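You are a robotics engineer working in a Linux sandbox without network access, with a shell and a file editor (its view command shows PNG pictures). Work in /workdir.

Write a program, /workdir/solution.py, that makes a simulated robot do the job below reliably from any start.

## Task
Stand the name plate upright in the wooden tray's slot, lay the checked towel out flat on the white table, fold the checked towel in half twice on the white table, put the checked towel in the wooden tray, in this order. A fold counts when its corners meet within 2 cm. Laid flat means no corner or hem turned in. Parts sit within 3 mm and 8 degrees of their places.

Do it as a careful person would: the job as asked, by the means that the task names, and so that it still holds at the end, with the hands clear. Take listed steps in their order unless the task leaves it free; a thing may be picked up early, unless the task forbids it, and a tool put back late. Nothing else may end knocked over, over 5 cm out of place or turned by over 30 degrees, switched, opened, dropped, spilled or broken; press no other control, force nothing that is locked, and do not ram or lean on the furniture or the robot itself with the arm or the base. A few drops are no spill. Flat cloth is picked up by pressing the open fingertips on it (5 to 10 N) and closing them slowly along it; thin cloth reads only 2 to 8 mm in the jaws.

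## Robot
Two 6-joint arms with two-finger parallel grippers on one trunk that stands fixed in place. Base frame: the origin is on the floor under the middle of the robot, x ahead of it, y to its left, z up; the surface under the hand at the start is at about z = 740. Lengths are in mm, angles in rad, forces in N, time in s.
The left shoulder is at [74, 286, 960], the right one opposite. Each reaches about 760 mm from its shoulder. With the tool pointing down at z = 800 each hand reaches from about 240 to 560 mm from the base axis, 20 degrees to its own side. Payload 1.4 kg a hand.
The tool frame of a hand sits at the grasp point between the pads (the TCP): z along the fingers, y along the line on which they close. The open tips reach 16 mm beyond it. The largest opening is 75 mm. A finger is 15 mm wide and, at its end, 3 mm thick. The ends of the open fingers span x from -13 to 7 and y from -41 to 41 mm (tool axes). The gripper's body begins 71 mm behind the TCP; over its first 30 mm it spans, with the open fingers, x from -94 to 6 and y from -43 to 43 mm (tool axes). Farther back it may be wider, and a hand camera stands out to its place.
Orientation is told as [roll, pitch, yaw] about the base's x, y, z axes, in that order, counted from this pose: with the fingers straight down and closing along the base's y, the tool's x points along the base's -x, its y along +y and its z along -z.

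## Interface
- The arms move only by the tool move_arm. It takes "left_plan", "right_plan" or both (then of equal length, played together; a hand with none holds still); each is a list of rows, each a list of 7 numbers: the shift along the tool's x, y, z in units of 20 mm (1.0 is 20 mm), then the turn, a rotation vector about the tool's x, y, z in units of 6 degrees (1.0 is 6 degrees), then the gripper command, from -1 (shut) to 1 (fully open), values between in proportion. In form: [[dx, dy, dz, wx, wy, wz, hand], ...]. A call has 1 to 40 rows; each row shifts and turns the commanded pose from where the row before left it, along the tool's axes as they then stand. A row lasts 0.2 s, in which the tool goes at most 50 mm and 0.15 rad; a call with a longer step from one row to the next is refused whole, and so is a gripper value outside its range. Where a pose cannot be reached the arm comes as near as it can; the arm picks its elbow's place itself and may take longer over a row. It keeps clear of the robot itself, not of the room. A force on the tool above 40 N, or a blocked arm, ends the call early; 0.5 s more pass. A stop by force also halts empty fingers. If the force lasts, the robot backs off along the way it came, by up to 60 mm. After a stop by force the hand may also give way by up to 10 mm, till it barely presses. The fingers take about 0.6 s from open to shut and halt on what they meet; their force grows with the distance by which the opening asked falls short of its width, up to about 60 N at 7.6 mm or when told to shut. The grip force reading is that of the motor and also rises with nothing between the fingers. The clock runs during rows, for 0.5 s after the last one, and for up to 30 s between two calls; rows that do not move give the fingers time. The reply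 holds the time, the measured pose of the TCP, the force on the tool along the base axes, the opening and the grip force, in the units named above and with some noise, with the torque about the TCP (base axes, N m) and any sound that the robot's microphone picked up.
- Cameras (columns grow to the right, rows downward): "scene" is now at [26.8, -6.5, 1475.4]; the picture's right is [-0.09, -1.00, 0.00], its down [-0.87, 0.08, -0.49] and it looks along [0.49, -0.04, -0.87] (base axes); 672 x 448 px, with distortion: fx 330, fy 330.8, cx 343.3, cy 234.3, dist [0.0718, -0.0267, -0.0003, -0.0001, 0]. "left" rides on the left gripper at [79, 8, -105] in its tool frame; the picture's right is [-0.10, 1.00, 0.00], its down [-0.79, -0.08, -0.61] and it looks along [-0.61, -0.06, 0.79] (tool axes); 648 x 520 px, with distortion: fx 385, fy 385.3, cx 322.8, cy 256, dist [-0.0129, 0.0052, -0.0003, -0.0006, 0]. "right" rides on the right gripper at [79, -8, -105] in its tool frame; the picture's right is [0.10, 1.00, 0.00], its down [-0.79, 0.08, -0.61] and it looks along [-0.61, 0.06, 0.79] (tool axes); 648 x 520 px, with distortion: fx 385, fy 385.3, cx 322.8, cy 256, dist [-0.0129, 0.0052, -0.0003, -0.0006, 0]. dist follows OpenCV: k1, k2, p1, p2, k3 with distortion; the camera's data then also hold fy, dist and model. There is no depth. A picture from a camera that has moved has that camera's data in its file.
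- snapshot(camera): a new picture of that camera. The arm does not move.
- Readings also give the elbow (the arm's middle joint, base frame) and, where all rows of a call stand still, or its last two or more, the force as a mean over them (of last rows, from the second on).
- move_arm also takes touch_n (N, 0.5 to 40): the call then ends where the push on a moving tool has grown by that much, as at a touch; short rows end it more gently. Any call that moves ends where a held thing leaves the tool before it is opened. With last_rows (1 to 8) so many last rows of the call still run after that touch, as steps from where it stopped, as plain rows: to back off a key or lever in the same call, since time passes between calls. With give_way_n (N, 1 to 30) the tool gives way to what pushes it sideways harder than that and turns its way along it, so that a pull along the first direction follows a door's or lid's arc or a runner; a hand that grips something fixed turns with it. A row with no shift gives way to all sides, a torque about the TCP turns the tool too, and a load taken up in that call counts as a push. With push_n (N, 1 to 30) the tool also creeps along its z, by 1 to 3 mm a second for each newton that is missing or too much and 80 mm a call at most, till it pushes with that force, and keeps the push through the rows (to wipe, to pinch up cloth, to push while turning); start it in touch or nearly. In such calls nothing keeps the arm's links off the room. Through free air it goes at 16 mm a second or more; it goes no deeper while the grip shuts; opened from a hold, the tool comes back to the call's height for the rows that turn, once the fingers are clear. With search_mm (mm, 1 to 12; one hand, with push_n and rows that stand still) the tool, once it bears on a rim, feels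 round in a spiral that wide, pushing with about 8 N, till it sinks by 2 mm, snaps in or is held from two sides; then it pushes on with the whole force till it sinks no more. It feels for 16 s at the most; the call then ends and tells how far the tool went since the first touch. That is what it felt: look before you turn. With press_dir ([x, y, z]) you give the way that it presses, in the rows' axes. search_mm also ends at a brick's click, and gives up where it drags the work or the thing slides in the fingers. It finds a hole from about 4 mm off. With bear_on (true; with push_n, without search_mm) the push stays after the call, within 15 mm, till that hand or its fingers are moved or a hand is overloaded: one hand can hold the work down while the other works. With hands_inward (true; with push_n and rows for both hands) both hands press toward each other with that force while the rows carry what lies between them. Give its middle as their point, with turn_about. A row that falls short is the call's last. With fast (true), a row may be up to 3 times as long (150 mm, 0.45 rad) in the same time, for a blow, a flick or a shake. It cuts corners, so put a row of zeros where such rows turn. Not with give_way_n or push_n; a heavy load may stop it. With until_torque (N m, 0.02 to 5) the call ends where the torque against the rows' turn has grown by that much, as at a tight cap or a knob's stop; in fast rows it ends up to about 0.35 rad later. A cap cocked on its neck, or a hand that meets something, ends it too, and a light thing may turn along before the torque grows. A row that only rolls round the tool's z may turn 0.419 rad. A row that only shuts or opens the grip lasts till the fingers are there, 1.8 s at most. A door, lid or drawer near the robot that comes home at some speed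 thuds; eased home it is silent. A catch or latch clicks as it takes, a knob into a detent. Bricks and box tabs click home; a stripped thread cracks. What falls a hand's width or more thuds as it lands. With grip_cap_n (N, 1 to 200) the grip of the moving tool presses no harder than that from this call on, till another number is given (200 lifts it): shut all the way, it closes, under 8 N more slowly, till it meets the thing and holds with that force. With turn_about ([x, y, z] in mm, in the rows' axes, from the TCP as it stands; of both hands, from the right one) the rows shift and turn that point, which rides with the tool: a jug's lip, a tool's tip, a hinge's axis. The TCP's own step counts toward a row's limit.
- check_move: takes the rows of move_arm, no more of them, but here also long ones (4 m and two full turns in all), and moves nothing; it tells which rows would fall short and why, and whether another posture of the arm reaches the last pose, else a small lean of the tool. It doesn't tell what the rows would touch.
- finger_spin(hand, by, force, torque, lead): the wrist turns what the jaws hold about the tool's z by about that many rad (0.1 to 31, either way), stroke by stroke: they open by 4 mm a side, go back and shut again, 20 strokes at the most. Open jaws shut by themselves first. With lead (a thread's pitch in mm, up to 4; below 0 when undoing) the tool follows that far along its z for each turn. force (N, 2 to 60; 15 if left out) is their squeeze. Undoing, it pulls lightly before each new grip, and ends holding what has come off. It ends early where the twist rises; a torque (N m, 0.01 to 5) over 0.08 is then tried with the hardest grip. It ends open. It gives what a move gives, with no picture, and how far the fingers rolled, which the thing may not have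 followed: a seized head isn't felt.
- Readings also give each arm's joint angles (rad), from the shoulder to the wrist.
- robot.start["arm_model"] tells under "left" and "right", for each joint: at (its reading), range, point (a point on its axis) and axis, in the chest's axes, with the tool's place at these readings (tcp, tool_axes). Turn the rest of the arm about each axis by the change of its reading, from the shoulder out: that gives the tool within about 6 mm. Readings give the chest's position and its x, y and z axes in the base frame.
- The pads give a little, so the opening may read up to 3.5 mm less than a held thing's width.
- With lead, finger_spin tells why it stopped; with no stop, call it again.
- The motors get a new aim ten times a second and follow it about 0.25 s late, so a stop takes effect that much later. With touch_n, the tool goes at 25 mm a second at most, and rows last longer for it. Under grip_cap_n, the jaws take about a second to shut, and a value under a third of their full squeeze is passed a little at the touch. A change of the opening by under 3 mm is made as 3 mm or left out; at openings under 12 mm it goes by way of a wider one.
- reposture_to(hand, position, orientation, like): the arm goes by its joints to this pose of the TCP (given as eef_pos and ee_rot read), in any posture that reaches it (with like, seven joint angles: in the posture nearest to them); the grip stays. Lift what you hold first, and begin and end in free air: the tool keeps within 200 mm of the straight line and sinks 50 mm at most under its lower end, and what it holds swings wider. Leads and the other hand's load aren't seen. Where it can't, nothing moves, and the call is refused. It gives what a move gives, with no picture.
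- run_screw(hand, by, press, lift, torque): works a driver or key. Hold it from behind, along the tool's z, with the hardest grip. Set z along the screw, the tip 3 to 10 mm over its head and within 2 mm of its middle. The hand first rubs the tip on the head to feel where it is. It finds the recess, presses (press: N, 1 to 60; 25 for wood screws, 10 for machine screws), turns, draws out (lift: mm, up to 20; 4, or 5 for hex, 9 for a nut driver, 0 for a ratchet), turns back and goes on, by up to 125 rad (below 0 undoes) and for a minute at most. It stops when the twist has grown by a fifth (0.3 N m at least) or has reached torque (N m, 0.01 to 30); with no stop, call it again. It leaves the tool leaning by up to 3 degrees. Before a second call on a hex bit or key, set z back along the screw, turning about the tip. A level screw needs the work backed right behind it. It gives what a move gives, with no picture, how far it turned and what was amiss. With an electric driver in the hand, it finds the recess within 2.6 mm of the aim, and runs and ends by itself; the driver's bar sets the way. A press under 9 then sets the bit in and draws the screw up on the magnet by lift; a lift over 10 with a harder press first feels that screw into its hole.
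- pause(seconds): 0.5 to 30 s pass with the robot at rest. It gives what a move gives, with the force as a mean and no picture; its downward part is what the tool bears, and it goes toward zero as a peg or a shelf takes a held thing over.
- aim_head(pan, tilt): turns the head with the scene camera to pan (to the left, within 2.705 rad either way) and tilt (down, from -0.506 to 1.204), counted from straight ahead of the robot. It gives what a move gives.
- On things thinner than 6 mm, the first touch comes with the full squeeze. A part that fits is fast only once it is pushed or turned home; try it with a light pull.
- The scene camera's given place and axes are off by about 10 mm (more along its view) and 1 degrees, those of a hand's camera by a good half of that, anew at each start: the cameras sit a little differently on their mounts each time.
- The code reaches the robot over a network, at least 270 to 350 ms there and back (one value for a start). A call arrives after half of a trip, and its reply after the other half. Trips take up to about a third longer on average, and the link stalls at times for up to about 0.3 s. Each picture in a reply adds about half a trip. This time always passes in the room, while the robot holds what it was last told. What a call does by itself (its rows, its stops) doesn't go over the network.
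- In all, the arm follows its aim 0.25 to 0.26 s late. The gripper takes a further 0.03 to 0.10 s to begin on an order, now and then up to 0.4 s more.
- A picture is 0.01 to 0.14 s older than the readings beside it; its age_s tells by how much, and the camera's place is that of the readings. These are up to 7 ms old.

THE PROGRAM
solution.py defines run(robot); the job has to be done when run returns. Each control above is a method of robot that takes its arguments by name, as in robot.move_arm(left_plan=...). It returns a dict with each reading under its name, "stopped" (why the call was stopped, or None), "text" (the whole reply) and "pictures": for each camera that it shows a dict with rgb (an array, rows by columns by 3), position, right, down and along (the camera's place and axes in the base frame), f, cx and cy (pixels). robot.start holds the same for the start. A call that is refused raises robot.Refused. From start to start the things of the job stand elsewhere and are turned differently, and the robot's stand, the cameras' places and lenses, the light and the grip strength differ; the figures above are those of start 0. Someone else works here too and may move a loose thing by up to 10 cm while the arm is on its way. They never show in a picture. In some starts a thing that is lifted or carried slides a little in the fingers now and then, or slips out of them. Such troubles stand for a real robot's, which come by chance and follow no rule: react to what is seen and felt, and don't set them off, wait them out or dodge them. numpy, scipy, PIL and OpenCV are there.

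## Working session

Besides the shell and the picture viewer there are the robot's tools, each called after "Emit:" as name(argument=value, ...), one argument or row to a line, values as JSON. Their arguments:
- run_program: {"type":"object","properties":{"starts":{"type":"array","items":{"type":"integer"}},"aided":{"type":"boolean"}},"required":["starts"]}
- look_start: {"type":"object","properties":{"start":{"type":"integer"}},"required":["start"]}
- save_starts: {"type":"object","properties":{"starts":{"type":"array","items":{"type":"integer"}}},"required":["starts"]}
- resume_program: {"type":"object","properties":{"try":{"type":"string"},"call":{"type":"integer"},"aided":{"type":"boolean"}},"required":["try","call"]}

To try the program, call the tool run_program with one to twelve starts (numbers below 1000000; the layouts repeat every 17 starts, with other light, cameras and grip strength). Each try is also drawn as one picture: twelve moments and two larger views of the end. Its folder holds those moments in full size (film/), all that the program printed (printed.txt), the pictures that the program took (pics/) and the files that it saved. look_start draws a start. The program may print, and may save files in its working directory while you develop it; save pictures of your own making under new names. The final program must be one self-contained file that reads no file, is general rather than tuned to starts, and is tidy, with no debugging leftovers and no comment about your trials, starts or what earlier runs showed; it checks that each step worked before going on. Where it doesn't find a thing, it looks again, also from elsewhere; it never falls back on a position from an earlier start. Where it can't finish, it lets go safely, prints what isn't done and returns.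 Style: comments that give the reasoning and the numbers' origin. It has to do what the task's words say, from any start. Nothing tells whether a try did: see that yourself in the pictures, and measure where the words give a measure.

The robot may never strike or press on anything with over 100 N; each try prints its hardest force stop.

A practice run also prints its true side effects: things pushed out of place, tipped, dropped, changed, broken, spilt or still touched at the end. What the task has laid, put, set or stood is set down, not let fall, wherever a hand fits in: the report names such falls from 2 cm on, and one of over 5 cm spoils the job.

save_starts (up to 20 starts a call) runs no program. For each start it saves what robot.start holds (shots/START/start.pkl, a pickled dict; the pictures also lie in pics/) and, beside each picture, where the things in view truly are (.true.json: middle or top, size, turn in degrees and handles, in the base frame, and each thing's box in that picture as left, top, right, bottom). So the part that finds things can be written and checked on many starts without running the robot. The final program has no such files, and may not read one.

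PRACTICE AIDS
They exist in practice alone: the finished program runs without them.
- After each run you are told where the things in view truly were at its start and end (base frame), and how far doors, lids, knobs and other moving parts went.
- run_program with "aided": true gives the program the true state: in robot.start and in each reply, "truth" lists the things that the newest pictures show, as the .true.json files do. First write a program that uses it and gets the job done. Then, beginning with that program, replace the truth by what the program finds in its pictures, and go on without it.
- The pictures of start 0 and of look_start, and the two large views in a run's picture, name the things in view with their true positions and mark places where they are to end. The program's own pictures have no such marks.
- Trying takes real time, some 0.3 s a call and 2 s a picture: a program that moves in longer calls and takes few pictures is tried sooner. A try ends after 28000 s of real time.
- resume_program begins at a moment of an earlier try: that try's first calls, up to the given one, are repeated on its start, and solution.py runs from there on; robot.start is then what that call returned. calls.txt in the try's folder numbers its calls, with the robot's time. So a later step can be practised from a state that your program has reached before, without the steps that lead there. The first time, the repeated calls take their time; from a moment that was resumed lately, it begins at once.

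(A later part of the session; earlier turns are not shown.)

```bash
cd /workdir && wc -l src/*.py && cat src/m_fold.py
```

```text
   391 src/a_core.py
   163 src/b_tray.py
   154 src/c_plate.py
   282 src/d_towel.py
   101 src/dev.py
   311 src/j_job.py
   307 src/k_cloth.py
   289 src/l_flat.py
   430 src/m_fold.py
  2428 total


# ---------------------------------------------------------------- steps 3 and 4: folding, and into the tray

FOLDED = {1: vec(437, 157), 2: vec(222, 164)}      # as measured: each fold's bend takes up a few mm
HALF = FOLDED[1][1] / 2
LAYER = 1.15             # the cloth's thickness, as felt
BITE = 39.0              # less than two checks of cloth slide under the finger instead of rising
GAP = 11.0               # the outer finger comes down this far beyond the hems

END_SPAN, END_LEAN = 114.0, np.radians(30)         # leaning apart, two grippers that face each other come to 95 mm
HEM_INSET = 24.0         # the hand at the open side holds this far from the hems, of which one may lie 10 mm back


def facing(tips, out, z, slant=0.0, tilt=0.0, lean=END_LEAN):
    """Both hands' poses at an end of the towel that points along the heading out. slant raises
    the left hand and lowers the right one; tilt swings the fingertips outward."""
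    middle, turn, poses = at_height(tips.mean(0), z), rot(-slant * along(out)), {}
    for hand, tip in zip(HANDS, tips):
        R = turn @ rot(tilt * along(out - np.pi / 2)) @ tool_down(out + SIDE[hand] * np.pi / 2, lean)
        poses[hand] = middle + turn @ (at_height(tip, z) - middle) - TIP * R[:, 2], R
    return poses


def side_on(hand, out, lift, dip, skew=np.radians(60)):
    """The axes of a hand that holds a corner of that end by its faces, from the side. Its fingers lie skew to the towel's length;
    lift raises the end from lying to hanging, and dip points the fingers at the cloth's underside."""
    o, inward = along(out), along(out + SIDE[hand] * np.pi / 2)
    z, x = inward * np.sin(skew) - o * np.cos(skew), o * np.sin(skew) + inward * np.cos(skew)
    return rot(lift * np.cross(o, UP)) @ rot(dip * np.cross(UP, z)) @ np.c_[x, np.cross(z, x), z]


def across(end, width, back=0.0):
    """The left and the right hand's point of an end, which is a frame in its middle with x pointing outward."""
    return out_of(end, [(-back, -SIDE[hand] * width / 2) for hand in HANDS])


def jaw_pose(tip, R, out, width):
    """The pose in which the inner one of two fingertips, that far apart, is at tip."""
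    return tip + width / 2 * R[:, 1] * np.sign(R[:, 1] @ out) - TIP * R[:, 2], R


class Folding(ClothHands):
    """The first fold is made by lifting the towel by the fold line; the corners then miss by twice the pinch's
    error. A pinch doesn't take several layers surely, so from then on the towel is held by its edges."""

    def run(self, folds=0, toward=0.0, way=1, last=3):
        side = SIDE[self.station.near]
        for _ in range(14):
            try:
                if folds == 0:
                    way = self.first_fold(Flattening(self.station).run())
                    folds, toward = 1, side * np.pi / 2
                    continue
                top, frame = self.packet(folds, toward)
                if folds == last: return
                if frame is None:
                    folds = 0
                    if V.get('once'): return
                elif folds == 1:
                    toward, end = side * np.radians(140), self.turn_end(frame)
                    if end is not None:
                        self.second_fold(end, OTHER[self.station.near] if way > 0 else self.station.near)
                        folds, toward = 2, (1 - way) * np.pi / 2       # the closed edge is on the tray's side of this heading
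                else:
                    toward = 0.0
                    if self.stow(top, frame, way):
                        return
            except Lost as lost:
                blame(lost)
                self.put_down()
                if V.get('once') and folds: return
        raise Trouble("the towel is not folded")

    def packet(self, folds, toward):
        """The view, and the folded towel's frame, with x along its length and as near to that heading as can be;
        None for the frame if the size is wrong."""
        top = self.look()
        sheets = top.sheets()
        if not sheets:
            return top, None
        frame, size = sheets[0].outline()
        if size[0] < size[1]:
            frame, size = frame + (0, 0, np.pi / 2), size[::-1]
        frame[2] = toward + wrap(frame[2] - toward, np.pi)
        dev_fold(self.body, frame, size, sheets[0])
        return top, frame if (np.abs(size - FOLDED[folds]) < 22).all() else None

    def slide(self, frame, goal, places, width):
        """Moves the towel from frame to goal under fingertips that press on these places of it. Cloth
        holds better on cloth than on the table, so the layers stay as they are."""
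        body, ways = self.body, {}
        for hand, place in places.items():
            steps = [frame + s * (goal - frame) for s in np.linspace(0, 1, 7)]
            ahead = self.azimuth(hand, out_of(steps[3], place))
            yaw = ahead + wrap(steps[3][2] + np.pi / 2 - ahead, np.pi if len(places) > 1 else 1e-6) - steps[3][2]
            ways[hand] = [body.arm[hand].reach(at_height(out_of(step, place), TABLE_Z + 3), yaw + step[2], 0.0, True, 40) for step in steps]
            if not all(ways[hand]):
                raise OutOfReach
        pressed = {h: [self.pressed(h, *pose, 6) for pose in way] for h, way in ways.items()}
        self.hover({h: way[0] for h, way in ways.items()}, 45, opening(width))
        body.move({h: [(way[0][0] + 12 * UP, way[0][1]), pressed[h][0]] for h, way in ways.items()}, step=9, rest=1)
        if width:                # it takes both fingertips to turn the towel with one hand
            self.level(places)
        body.move({h: [(p, R @ way[0][1].T @ body.aim(h)[1]) for p, R in way] for h, way in pressed.items()}, step=12)
        body.move({h: (way[-1][0] + 60 * UP, way[-1][1]) for h, way in ways.items()}, step=14)

    def sight(self, end, back, slack, hem_hand):
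        """Each hand's camera finds the corner on its side. Returns the end's frame, and where the fingertips hold it."""
        views = {hand: Top(self.body.look(hand), self.station.table, self.station.tray) for hand in HANDS}
        for reach in (slack, 18):
            turns = [wrap(close.grain(point) - end[2], np.pi / 2) for point, close in zip(across(end, 100, 25), views.values())]
            end, corners = end + (0, 0, np.mean(turns)), []
            for hand, close in views.items():
                sides = np.sort(-SIDE[hand] * vec(HALF - 45 - reach / 2, HALF + reach + 8))
                box = close.extent(end, (-back, sides[0]), (reach + 8, sides[1]))
                if box is None:
                    raise Lost
                corners.append(vec(box[1, 0], box[int(SIDE[hand] < 0), 1]))
            shift, run, corners = np.mean(corners, 0), corners[1] - corners[0], out_of(end, corners)
            print("   end", shift, run, np.degrees(turns), *corners)
            if np.abs(shift).max() > reach + 4 or abs(run[0]) > 25 or abs(run[1] - 2 * HALF) > 25:
                raise Lost
            end = np.r_[corners.mean(0), end[2]]
        dev_fold(self.body, end, run, None)
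        side = SIDE[hem_hand]
        first = -side * (run[1] / 2 - HEM_INSET)
        return end, out_of(end, [(-SIDE[h] * run[0] / 2, first + side * END_SPAN * (h != hem_hand)) for h in HANDS])

    def take_edge(self, poses, out, layers, bite, more=0, shut=0, gap=GAP):
        """poses: where each hand's inner finger pins all layers. The outer one comes along the table and pushes their edges
        up against it. Till they have all begun to rise, the hand rolls so that this finger stays down."""
        body, wide = self.body, bite + gap

        def rolled(R, width):
            return rot(np.arcsin(layers * LAYER / (max(width, bite - V.get('rl', 0)) + 3)) * np.cross(UP, out)) @ R

        def at(height):
            return {h: jaw_pose(p + TIP * R[:, 2] + height * UP, rolled(R, wide), out, wide)
                    for h, (p, R) in poses.items()}

        body.move(at(25), step=15, grip=opening(wide), rest=1)
        self.press(at(0), 2.5, more)
        strokes = {}
        for hand, (_, upright) in poses.items():
            p, R = body.aim(hand)
            pin, R = p - jaw_pose(np.zeros(3), R, out, wide)[0], rolled(np.eye(3), wide).T @ R
            strokes[hand] = [(*jaw_pose(pin, rolled(R, width), out, width), opening(width)) for width in np.r_[wide - 5:shut + 3:-V.get('pace', 5), [shut] * 3]]
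            self.holds[hand] = heading(-out) - yaw_of(upright)
        if V.get('watch'):
            for a, b in ((0, 3), (3, 5), (5, 7), (7, 9), (9, 11)):
                body.play({h: way[a:b] for h, way in strokes.items()}); body.look('right'); dev_fold(body, np.r_[poses['right'][0][:2], heading(out)], np.r_[body.width('right'), body.now['right_wrist_force'][2], body.tip('right') - poses['right'][0] - TIP * poses['right'][1][:, 2]], None)
            strokes = {h: way[11:] for h, way in strokes.items()}
        if body.play(strokes):
            body.jaws(poses, opening(shut), rows=2)
        print("#%d edge" % body.robot.n, [(h[0], body.width(h), body.tip(h) - p - TIP * R[:, 2]) for h, (p, R) in poses.items()])

    def lay_edge(self, poses, out, spread=24):
        """Lets go at these poses. Only the outer finger moves, and the cloth springs after it."""
        body = self.body
        body.move(poses, step=10, rest=1)
        tips = {hand: body.tip(hand) for hand in poses}
        body.play({h: [(*jaw_pose(p + TIP * R[:, 2], R, out, width), opening(width + body.width(h))) for width in np.r_[0:spread:5, spread, spread]]
                   for h, (p, R) in poses.items()})
        self.holds.clear()
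        body.move({h: (body.aim(h)[0] - 45 * R[:, 2] + 15 * UP, R) for h, (_, R) in poses.items()}, step=12)
        print("   laid", [(tips[h] - p - TIP * R[:, 2]) for h, (p, R) in poses.items()])
        return tips

    def pat(self, hand, points, ridge, layers):
        """Presses a ridge flat at these points, with the fingertips in line with it."""
        way = []
        for point in points:
            p, R = self.pinch_pose(hand, Spot(point, ridge, self.azimuth(hand, point)), 30)
            way += [(p + (layers * LAYER + height) * UP, R) for height in (24, -12, -12, 24)]
        self.body.move({hand: (way[0][0] + 25 * UP, way[0][1])}, by_joints=True, grip=opening(32))
        self.body.settle([hand])
        self.body.move({hand: way + [(way[-1][0] + 25 * UP, way[-1][1])]}, step=12)

    def carry_end(self, way, step):
        """way: the fingertips' places, the end's heading, its height and its slope in degrees. The hands
        gain reach by swinging away from the robot."""
        body, hand, goals = self.body, self.hem_hand, []
        grid = np.radians(cells((0, -2), (20, 9)).reshape(-1, 2) * 5)
        for tips, out, z, slope in way:
            tip = at_height(tips[HANDS.index(hand)], z)
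            wish = np.radians((slope, max(38 - slope, 0)))
            axes = (side_on(hand, out, *angles) for angles in grid[np.argsort(((grid - wish) ** 2).sum(1))])
            options = {hand: ((tip - TIP * R[:, 2], R) for R in axes),
                       OTHER[hand]: (facing(tips, out, z, tilt=-tilt)[OTHER[hand]] for tilt in np.radians(np.arange(0, 80, 5)))}
            poses = {h: next((pose for pose in options[h] if body.arm[h].fits(*pose, 0.12)), None) for h in HANDS}
            goals.append(poses if all(poses.values()) else None)
        if None in goals or body.move({h: [poses[h] for poses in goals] for h in HANDS}, step=step):
            raise Lost("carry_end %s" % (None in goals))
        print("   w", [body.width(hand) for hand in HANDS])
        if min(body.width(hand) for hand in HANDS) < 0.5:
            raise Lost

    def turn_end(self, frame):
        """Brings an end of the towel, once folded, to where both hands reach it. Returns its frame if it is there already."""
        hand, side = self.station.near, SIDE[self.station.near]
        end = np.r_[out_of(frame, (FOLDED[1][0] / 2, 0)), frame[2]]
        goal = vec(max(self.room()[0] + 75, 340), -side * 25, side * np.radians(144))
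        if abs(wrap(end[2] - goal[2])) < 0.12 and norm(end[:2] - goal[:2]) < 35:
            return end
        self.slide(end, goal, {hand: (-80, 0), OTHER[hand]: (-335, 0)}, 0)

    def first_fold(self, sheet):
        """The hands lift the towel by its middle line. An old crease can draw a pleat a row aside, which would put the corners
        35 mm apart. So each hand counts the stripes on both flanks, and tries again farther in if they are uneven."""
        body, inset = self.body, V.get('inset1', 66)
        spots = line_spots(sheet, TOWEL[1] / 2, inset)
        inked = np.diff(sheet.pattern(vec((10, TOWEL[1] / 2 - 10), (10, TOWEL[1] / 2 + 10))))[0] * CHECK / 2

        def middle(close, spot, gathered):
            """How far the middle line lies from the spot, when that much cloth is drawn in from each side."""
            frame, sides = np.r_[spot.point, spot.closing], np.sort(np.sin(spot.inward - spot.closing) * vec(-10, 50))
            flanks = [close.stripe(frame, (x - 40, sides[0]), (x + 40, sides[1])) - inked + np.sign(x) * gathered
                      for x in (-40 - 1.75 * gathered, 40 + 1.75 * gathered)]
            print("   flanks", wrap(np.array(flanks), 40))
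            return np.angle(np.exp(1j * np.pi * np.array(flanks) / CHECK).sum()) * CHECK / np.pi

        shifts, views = self.match(spots, sheet.top)
        spots, errors = {hand: shifted(spot, shifts[hand]) for hand, spot in spots.items()}, dict.fromkeys(HANDS, 0.0)
        for move in (18, 18, -54, 0):
            spots = {h: shifted(spot, (middle(views[h], spot, 3) + 0.25 * errors[h]) * along(spot.closing)[:2]) for h, spot in spots.items()}
            self.pinch(spots, 2.5)
            spots = {hand: spot._replace(point=body.tip(hand)[:2]) for hand, spot in spots.items()}
            errors = {h: middle(Top(body.look(h), self.station.table, self.station.tray), spot, 20) for h, spot in spots.items()}
            print("   errors", errors)
            spots = {h: shifted(spot, move * along(spot.inward)[:2]) for h, spot in spots.items() if abs(errors[h]) > V.get('even', 99)}
            if not spots or not move:
                break
            self.let_go(list(spots))
            views = self.peer(spots, 30)
        span, side = norm(body.tip("left") - body.tip("right")) + 12, SIDE[self.station.near]
        tips = np.array([corner.frame[:2] for corner in sheet.corners])
        run = tips[1] - tips[0]
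        end = np.argsort(tips @ run * np.sign(run[1]) * side)[2:]
        way = 1 if (end[tips[end, 0].argmin()] - sheet.white_corner()) % 2 == 0 else -1
        way = V.get('w', -1)
        print("   way", way)
        x = max(self.room()[0] + 195, 480) if way > 0 else max(self.room()[0] + 60, 360)
        self.lay_doubled(TOWEL[1] / 2, span, way, x, -side * V.get('aside', 60))
        if V.get('iron', 11): self.crease(vec(way, 0, 0))
        return way

    def crease(self, out):
        """A fold that isn't pressed opens while it hangs, and its upper layer then lands 10 mm short."""
        body, ends, hand = self.body, {}, OTHER[self.station.near]
        for h in HANDS:
            frame = np.r_[body.tip(h)[:2], heading(out)]
            box = Top(body.look(h), self.station.table, self.station.tray).extent(frame, (-130, -35), (30, 35))
            if box is None:
                return
            ends[h] = out_of(frame, (box[1, 0] - V.get('iron', 11), 0))
        dev_fold(body, vec(0, 0, 0), np.r_[ends['left'], ends['right']], None)
        self.station.park([self.station.near])
        run = unit(ends[self.station.near] - ends[hand])
        spots = [Spot(ends[hand] + (k * 72 - 8) * run, heading(run), 0.0) for k in range(6)]
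        self.pat(hand, [spot.point for spot in spots if self.within_reach({hand: spot})], heading(run), 2)

    def second_fold(self, end, hem_hand):
        """Both hands hang the towel by one end and lay it down in a U, so that the held end lands the way it lay."""
        self.hover(facing(across(end, 195, 15), end[2], TABLE_Z + 60, lean=np.radians(17)), 0, 1.0)
        end, holds = self.sight(end, 70, 30, hem_hand)
        tips, self.hem_hand = holds - BITE * along(end[2])[:2], hem_hand
        try:
            self.take_end(end, tips, hem_hand)
            if V.get('stop') == 1: raise Trouble('stop')
            self.lay_in_u(end, tips, hem_hand)
        except Lost:
            if self.holds:
                self.drop_end()
            raise

    def take_end(self, end, tips, hand):
        """Two layers that are pushed up into a tent shift by 12 mm, unless a fold joins them. So only the hand at the closed side
        does that. Before, it bows the end just enough for the other one to slip a finger under the open side."""
        body, helper, out = self.body, OTHER[hand], along(end[2])
        hold, tent = tips[::int(SIDE[hand])]
        inward, stack = unit(tent - hold), TABLE_Z + 2 * LAYER + 3      # a leaning fingertip touches with its edge

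        def lying(point, z, skew, dip, width):
            return jaw_pose(at_height(point, z), side_on(hand, end[2], 0, np.radians(dip), np.radians(skew)), UP, width)

        skew, wide, dip = V.get('skew', 70), V.get('wide', 42), V.get('dip2', 33)
        mouth = hold + V.get('ex', -24) * out[:2] + V.get('d0', 4) * inward
        body.move({hand: lying(mouth - 62 * inward, TABLE_Z + 45, skew, dip, wide)}, by_joints=True, grip=opening(wide))
        body.settle([hand])
        pin = hold + V.get('u', 34) * inward
        p, R = facing(np.array([pin, pin]), end[2], stack)[helper]
        self.take_edge({helper: (p, R)}, out, 2, BITE)
        body.move({helper: (p + V.get('lift2', 52) * UP - V.get('in2', 10) * out, R), hand: lying(mouth - 55 * inward, TABLE_Z + 8, skew, dip, wide)}, step=10)
        if V.get('see'): body.look(hand); body.look(helper); dev_fold(body, end, into(end, body.tip(hand)), None)
        print(body.move({hand: [lying(mouth - back * inward, TABLE_Z + V.get('ez', 4), skew, dip, wide) for back in (40, 0)]}, step=8, rest=1), into(end, body.tip(hand)), body.tip(hand)[2], body.now[hand + '_wrist_force'])
        if V.get('see'): body.look(hand); body.look(helper); dev_fold(body, end, vec(0, 0), None)
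        self.lay_edge({helper: (p + V.get('low2', 30) * UP - 2 * out, R)}, out)
        if V.get('see'): body.look(hand); dev_fold(body, end, vec(0, 0), None)
        body.move({helper: (body.aim(helper)[0] + 60 * at_height(inward, 0), R), hand: lying(hold, TABLE_Z + 5, 60, dip, wide)}, step=8)
        if V.get('see'): body.look(hand); body.look(helper); dev_fold(body, end, vec(0, 0), None)
        body.play({hand: [(*lying(hold, TABLE_Z + 6, 60, 38 + (dip - 38) * width / wide, width + 3), opening(width)) for width in np.r_[wide - 8:0:-8, 0, 0, 0]]})
        self.holds[hand] = 0.0
        print(into(end, body.tip(hand)), body.tip(hand)[2], body.width(hand))
        if V.get('see'): body.look(hand); body.look(helper); dev_fold(body, end, vec(0, 0), None)
        self.take_edge({helper: facing(tips, end[2], stack)[helper]}, out, 2, BITE)
        if V.get('see'): body.look(hand); body.look(helper); dev_fold(body, end, vec(0, 0), None)

    def drop_end(self):
        """Lays the held end down anyhow. So close together, the hands must keep leaning apart."""
        body = self.body
        left, right = (body.tip(hand) for hand in HANDS)
        out, middle = heading(left - right) + np.pi / 2, (left + right) / 2
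        place = vec(max(self.room()[0] + 110, 380), 0, out) if middle[2] > TABLE_Z + 60 else np.r_[middle[:2], out]
        self.lay_edge(facing(across(place, END_SPAN), out, TABLE_Z + 14), along(out))

    def lay_in_u(self, end, tips, hem_hand):
        body, near, far_hand = self.body, self.room()[0], OTHER[self.station.near]
        out, stack = along(end[2]), TABLE_Z + 2 * LAYER + 3
        self.carry_end([(tips - 2 * out[:2], end[2], stack + 22, 8), (tips - 25 * out[:2], end[2], stack + 80, 40)], 12)
        for h in HANDS: body.look(h)
        square, hanging = end[2] + wrap(np.pi - end[2]), FOLDED[1][0] - BITE
        start, top, high, hung = max(240, near + 5), TABLE_Z + hanging + 25, TABLE_Z + 170, V.get('hung', 78)

        def at(x, z, slope=hung):
            return across(vec(x, 0, square), END_SPAN), square, z, slope

        def arc(goal, out, angles):
            return [(goal + (at(far, 0)[0] - goal) * (1 - np.sin(a)), out, stack + 12 + (high - stack - 12) * np.cos(a) ** 1.3, 65 * np.cos(a) ** 0.7)
                    for a in np.radians(angles)]

        self.carry_end([at(430, 950, 65), at(400, top)], 20)
        self.carry_end([at(start, top)], 20)
        dev_look(body, vec(0, 0, 0))
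        # The hands outrun what they pay out, so the lower half is dragged straight by about 50 mm.
        far = V.get('far', 655)
        end, brush = vec(far - 305, 0, square), V.get('brush', 120)
        way = [at(start + s * brush, top - 12 - V.get('dip', 40) * s) for s in (0, 0.33, 0.67, 1)]
        way += [at(start + brush + s * (far - start - brush), top - 57 - (top - 57 - high) * s ** V.get('e', 1.2)) for s in np.linspace(0, 1, 7)[1:]]
        for part in (way[:2], way[2:3], way[3:4], way[4:6], way[6:8], way[8:]) if V.get('trace') else [way]:
            self.carry_end(part, 15)
            dev_look(body, vec(0, 0, 0))
        if V.get('stop'): return
        self.carry_end(arc(across(end, END_SPAN, BITE), square, (13, 26, 39, 50)), 15)
        end, holds = self.sight(end, 60, 40, hem_hand)
        out = along(end[2])
        goal = holds + out_of(vec(0, 0, end[2]), (-V.get('short', 37), -SIDE[hem_hand] * V.get('bias', 3)))
        self.carry_end(arc(goal, end[2], (62, 74)), 15)
        helper = OTHER[hem_hand]
        body.move({helper: facing(goal, end[2], stack + 9)[helper], hem_hand: jaw_pose(at_height(goal[HANDS.index(hem_hand)], stack + 5), side_on(hem_hand, end[2], 0, np.radians(38)), UP, 4)}, step=10, rest=1)
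        if V.get('see'): body.look(hem_hand); dev_fold(body, end, into(end, body.tip(hem_hand)), None)
        self.slip_off(-unit(body.aim(hem_hand)[1][:, 2] * (1, 1, 0)), [hem_hand])
        if V.get('see'): body.look(helper); dev_fold(body, end, vec(0, 0), None)
        self.lay_edge({helper: facing(goal, end[2], stack + 7, tilt=np.radians(35))[helper]}, out)
        for h in HANDS: body.look(h)
        dev_fold(body, end, vec(0, 0), None)
        self.station.park([self.station.near])
        self.pat(far_hand, across(np.r_[goal.mean(0), end[2]], 90, -V.get('ridge', 6)), end[2] + np.pi / 2, 4)
        body.look(far_hand)
        dev_fold(body, end, vec(0, 0), None)

    def stow(self, top, frame, nose):
        """A grip from above raises tents one inside the other, and the innermost comes out 12 mm slack. So one hand
        lifts the second fold a little, at the end of the frame's x that nose tells; the other slips a finger under the closed
        side, takes it by its faces and draws the towel in over the rim. Returns whether it has done so."""
        body, tray, hand = self.body, self.station.tray, self.station.near
        helper, side = OTHER[hand], SIDE[hand]
        goal = vec(402, -side * (HALF + max(TRAY_HALF[1] - side * tray[1] + 125, -20)), 0.0)
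        if np.abs((frame - goal) / (20, 25, 0.1)).max() > 1:
            self.slide(frame, goal, {self.nearer_hand(frame + goal): (0, 0)}, 70)
            return False
        edge = np.r_[out_of(frame, (0, side * HALF)), frame[2] + side * np.pi / 2]
        shifts, views = self.match({hand: Spot(edge[:2], edge[2], frame[2])}, top)
        edge[:2] += shifts[hand]
        box = views[hand].extent(edge, (-50, -35), (30, 35))
        if box is None:
            raise Lost
        edge[:2] = out_of(edge, (box[1, 0], 0))
        dev_fold(body, edge, box[1], None)
        out, length = along(edge[2]), nose * along(frame[2])

        # The fingers also point 40 degrees away from the robot, or they wouldn't reach the farthest tray.
        lying = rot(side * np.radians(20) * UP) @ rot(np.radians(50) * np.cross(UP, out)) @ tool_down(frame[2], np.radians(15))

        def pose(point, z, steeper, width=0.0):
            """With the lower fingertip at that place."""
            return jaw_pose(at_height(point, z), rot(np.radians(steeper) * np.cross(out, UP)) @ lying, -out, width)

        roll, deep = 0, V.get('deep', 28)
        entry, hold = (at_height(edge, 0) + x * length - deep * out for x in (V.get('entry', 30), V.get('v', -15)))
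        body.move({hand: pose(entry + 110 * out, TABLE_Z + 45, roll, OPEN_MM)}, by_joints=True)
        body.settle([hand])
        fold = np.r_[(at_height(edge, 0) + FOLDED[2][0] / 2 * length - V.get('inside', 35) * out)[:2], heading(length)]
        R = tool_down(edge[2], np.radians(20))
        self.hover({helper: (at_height(out_of(fold, (-12, 0)), TABLE_Z) - TIP * R[:, 2], R)}, 45, 1.0)
        box = Top(body.look(helper), self.station.table, tray).extent(fold, (-50, -25), (30, 25))
        if box is None:
            raise Lost
        bite = V.get('bite', 30)
        pin = np.r_[out_of(fold, (box[1, 0] - bite, 0)), TABLE_Z + 4 * LAYER]
        R = tool_down(edge[2], END_LEAN)
        p = pin + 3 * UP - TIP * R[:, 2]
        self.take_edge({helper: (p, R)}, length, 4, bite)
        body.move({helper: (p + V.get('lift', 55) * UP - 8 * length, R)}, step=10)
        body.look(helper); body.look(hand); dev_fold(body, edge, vec(body.width(helper), 0), None)
        stopped = body.move({hand: [pose(entry + (deep + 15) * out, TABLE_Z + 4, roll, OPEN_MM), pose(entry, TABLE_Z + 3, roll, OPEN_MM)]}, step=10)
        body.look(hand); print(stopped, body.tip(hand), body.now[hand + '_wrist_force'])
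        body.move({hand: pose(hold, TABLE_Z + 3, roll, OPEN_MM)}, step=10)
        body.look(hand); dev_fold(body, edge, vec(0, 0), None)
        self.lay_edge({helper: (p + 3 * UP, R)}, length)
        self.station.park([helper])
        body.look(hand); dev_fold(body, edge, vec(0, 0), None)
        body.play({hand: [(*pose(hold, TABLE_Z + 4, roll, width + 4), opening(width)) for width in np.r_[66:0:-9, 0, 0, 0]]})
        self.holds[hand] = heading(-out) - frame[2]
        body.look(hand); dev_fold(body, edge, vec(body.width(hand), 0), None)
        h, x = V.get('h', 60), V.get('v', -15) * nose
        way = [out_of(tray, (x - 10, side * y)) for y in (-TRAY_HALF[1] - 80, -60, 0, HALF - deep + V.get('over', 8))]
        body.move({hand: [pose(hold, TABLE_Z + 25, roll), pose(way[0], TABLE_Z + h, roll)]}, step=14)
        body.look(hand); dev_look(body, tray)
        body.move({hand: [pose(way[1], TABLE_Z + h, 5), pose(way[2], TABLE_Z + h, 10)]}, step=12)
        body.look(hand); dev_look(body, tray)
        body.move({hand: [pose(way[3] - 15 * out[:2], RIM_Z, 15), pose(way[3], TRAY_FLOOR + 10, 20)]}, step=10)
        body.look(hand); dev_fold(body, tray, vec(body.width(hand), 0), None)
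        body.play({hand: [(*pose(way[3] + back * out[:2], TRAY_FLOOR + 10 + up, 20, width), opening(width + 4))
                          for width, back, up in ((8, 0, 0), (16, 0, 0), (24, 0, 0), (24, 6, 3), (24, 12, 7), (24, 18, 12), (24, 24, 20), (24, 30, 35), (24, 36, 60))]})
        self.holds.clear()
        body.look(hand)
        self.look()
        dev_fold(body, tray, vec(0, 0), None)
        return True
```

```bash
cd /workdir && cat exp_all.py && cat tools/build.sh && cat tools/f.sh && cat src/dev.py
```

```text
def run(robot):
    r=Spy(robot,False); s=Station(r); s.survey(); f=Folding(s)
    try:
        PlateWork(s).run(); print('#%d t%.0f PLATE'%(r.n,s.body.now['time'])); s.feel_table(); save_cal(s)
        f.run(); say('done',s.body.now['time'])
    except Exception as e:
        blame(e); say('not done', repr(e))
        try: f.put_down()
        except Exception as e: blame(e)
    say(''.join(l[l.find('FOLD')-12:][:14].strip()+' '+l[l.find('gaps'):] for l in [l for l in open('log.txt') if 'FOLD' in l][-1:]))
LIMIT=560
V=dict(once=1)
#!/bin/bash
cd /workdir; cat src/[a-y]_*.py src/dev.py ${1:-exp.py} > solution.py; python -m py_compile solution.py
#!/bin/bash
cd /workdir; (cat tmp/cal$1.py; echo "V=dict($2)"; cat tmp/e${3:-F}.py) > exp.py; tools/build.sh; python -c "import solution"


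# ---- development aids
import time as _time, pickle as _pickle
np.set_printoptions(precision=1, suppress=True, linewidth=220)
rad = np.radians
import builtins as _b
say = _b.print
if __name__ == '<run_path>':
    def print(*a, **k):
        with open('log.txt', 'a') as f: _b.print(*a, **k, file=f)


class Spy:
    def __init__(self, robot, verbose=True):
        self._r = robot; self.start = robot.start; self.Refused = robot.Refused; self.n = 0; self.truth = robot.start.get('truth'); self.v = verbose
        self.log = []
        self.last = robot.start

    def __getattr__(self, name):
        f = getattr(self._r, name)
        def call(**k):
            t0 = _time.time()
            r = f(**k); self.n += 1
            if r.get('truth'): self.truth = r['truth']
            if 'left_eef_pos' in r: self.last = r
            if name != 'snapshot' and r.get('stopped') and 'touch_n' not in k and not self.v: print('#%d STOPPED %s' % (self.n, r['stopped'][:100]), [np.round(r[h + '_wrist_force']) for h in HANDS])
            if V.get('trace') and name == 'move_arm' and self.thing('checked towel'):
                print('#%d' % self.n, ' '.join('%d,%d,%d' % (c[0], c[1], c[2] - 741) for c in self.thing('checked towel')['own_corners']), '|', ' '.join('%d,%d,%d w%.1f' % (*r[h + '_eef_pos'], r[h + '_grip_width']) for h in HANDS))
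            if name == 'snapshot':
                rec = dict(pic=r['pictures'][k['camera']], truth=r.get('truth'), cam=k['camera'], state={a: b for a, b in self.last.items() if a not in ('pictures', 'text', 'truth', 'arm_model')})
                rec['pic'] = dict(rec['pic']); rec['png'] = cv2.imencode('.png', rec['pic'].pop('rgb')[:, :, ::-1])[1].tobytes()
                _pickle.dump(rec, open('s%03d_%s.pkl' % (self.n, k['camera']), 'wb'))
                if self.v: print('#%d snap %s' % (self.n, k['camera']))
            elif name == 'move_arm' and self.v:
                s = ''
                for h in HANDS:
                    if h + '_plan' in k:
                        s += ' %s n%d p%s r%s F%s w%.1f g%.0f' % (h[0], len(k[h + '_plan']), np.array(r[h + '_eef_pos']), np.degrees(r[h + '_ee_rot']), np.array(r[h + '_wrist_force']), r[h + '_grip_width'], r[h + '_grip_force'])
                extra = [l for l in r['text'].split('\n') if not l.startswith(('stopped', 'time', 'left_', 'right_', 'left joints', 'right joints', 'chest', 'head'))]
                print('#%d t%.1f%s %s %s real %.1f' % (self.n, r['time'], s, (r['stopped'] or '')[:90], extra or '', _time.time() - t0))
            return r
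        return call

    def thing(self, name):
        for t in self.truth or []:
            if t['name'] == name: return t


def dev_pinch(body, h, pose, felt=(0, 0, 0, 0)):
    t = body.robot.thing('checked towel'); p = pose[0] + TIP * pose[1][:, 2]
    d = np.linalg.norm(np.array(t['own_corners'])[:, :2] - p[:2], axis=1) if t else np.zeros(1)
    print('#%d %s %d,%d y%d w%.1f c%d d%.0f r%.1f M%.2f z%.0f F%.0f' % (body.robot.n, h[0], p[0], p[1], np.degrees(wrap(heading(pose[1][:, 1]) - np.pi / 2)), body.width(h), d.argmin(), d.min(), *felt))


def dev_state(body, sheets):
    t = body.robot.thing('checked towel'); s = sheets[0] if sheets else None
    print('#%d t%.0f open %s' % (body.robot.n, body.now['time'], t and '%s(%s)' % (t['lies_open'], ','.join('%d' % (c[2] - 741) for c in t['own_corners']))), [len(x.members) for x in sheets[:3]],
          s and '%s faults %d slack %.0f' % (' '.join('%.2f' % c.flaw for c in s.corners), s.faults().sum(), s.slack()))
    if body.now['time'] > LIMIT: raise Trouble('time')


def dev_fold(body, frame, seen, sheet):
    t = body.robot.thing('checked towel'); c = np.array(t['own_corners']) if t else np.zeros((4, 3))
    print('#%d t%.0f FOLD' % (body.robot.n, body.now['time']), frame[:2].round(), np.degrees(frame[2]).round(), seen.round(), sheet and len(sheet.members), 'true',
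          ' '.join('%d,%d,%d' % (*into(frame, q), q[2] - 741) for q in c), 'z', t and [int(q[2] - 741) for q in t['corners']], t and int(t['top_z'] - 741), 'gaps', [int(norm(c[a] - c[b])) for a, b in ((0, 1), (2, 3), (0, 3), (1, 2), (0, 2), (1, 3))])


LIMIT = 1e9


def resumed(robot, cal):
    r = Spy(robot, False); s = Station.__new__(Station); b = s.body = Body.__new__(Body); s.robot = b.robot = r
    b.now = r.pause(seconds=0.5); A = np.array
    b.arm = {h: Arm(ARM_MODEL[h], A(b.now["chest position"], float)) for h in HANDS}
    for h in HANDS: b.arm[h].error = A(cal['error'][h])
    b.grip = {h: 1.0 if b.width(h) > 60 else opening(b.width(h)) if b.width(h) > 8 else -1.0 for h in HANDS}
    b.told = {h: b.reading(h) for h in HANDS}
    b.mount = {c: A(m) for c, m in cal['mount'].items()}; b.seat = {h: (A(p), A(R)) for h, (p, R) in cal['seat'].items()}
    s.tray, s.table, s.near = A(cal['tray']), tuple(A(cal['table'])), 'right'
    save_cal(s)
    return r, s


def save_cal(s):
    _pickle.dump((s.tray, s.body.mount, {h: s.body.arm[h].error for h in HANDS}, s.table), open('cal.pkl', 'wb'))


def blame(e):
    import traceback
    print(type(e).__name__, ' '.join('%s:%d' % (x.name, x.lineno) for x in traceback.extract_tb(e.__traceback__)[1:]), e)


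ARM_MODEL = {'left': {'at': [0.77405, 0.30491, 0.0, 1.56032, 1.27357, 1.57446, 0.77004], 'range': [[-2.58309, 3.01942], [-1.53589, 2.05949], [0.0, 0.0], [0.03491, 3.05433], [-1.53589, 1.53589], [0.03491, 3.10669], [-2.05949, 2.05949]], 'point': [[60.0, 300.0, -40.9], [74.3, 286.0, 0.0], [74.3, 286.0, 0.0], [131.0, 230.6, 251.8], [311.1, 54.5, 238.1], [339.5, 26.8, 164.2], [311.4, 54.4, 128.8]], 'axis': [[0.0, 0.0, -1.0], [0.6991, 0.715, 0.0], [0.0, 0.0, 0.0], [0.6991, 0.715, 0.0], [0.6991, 0.715, 0.0], [0.715, -0.6991, 0.0028], [-0.0046, -0.0007, 1.0]], 'slides': [False, False, False, False, False, False, False], 'tcp': [268.0, 54.7, -2.4], 'tool_axes': [[-1.0, 0.004, -0.0046], [0.004, 1.0, 0.0007], [0.0046, 0.0007, -1.0]]}, 'right': {'at': [0.46565, 0.14364, 0.0, 1.60727, 1.38876, 1.56661, 0.46408], 'range': [[-2.58309, 3.01942], [-1.53589, 2.05949], [0.0, 0.0], [0.03491, 3.05433], [-1.53589, 1.53589], [0.03491, 3.10669], [-2.05949, 2.05949]], 'point': [[60.0, -300.0, -40.9], [77.9, -291.0, 0.0], [77.9, -291.0, 0.0], [111.6, -274.0, 261.3], [336.6, -161.0, 276.4], [372.0, -143.2, 202.5], [336.7, -160.8, 167.1]], 'axis': [[0.0, 0.0, 1.0], [-0.4491, 0.8935, 0.0], [0.0, 0.0, 0.0], [-0.4491, 0.8935, 0.0], [-0.4491, 0.8935, 0.0], [-0.8935, -0.4491, -0.0021], [0.0, 0.0046, -1.0]], 'slides': [False, False, False, False, False, False, False], 'tcp': [292.7, -160.2, 36.1], 'tool_axes': [[-1.0, -0.0016, 0.0], [-0.0016, 1.0, 0.0046], [0.0, 0.0046, -1.0]]}}


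V = {}


def dev_look(body, frame):
    body.look('scene'); dev_fold(body, frame, vec(0, 0), None)
```

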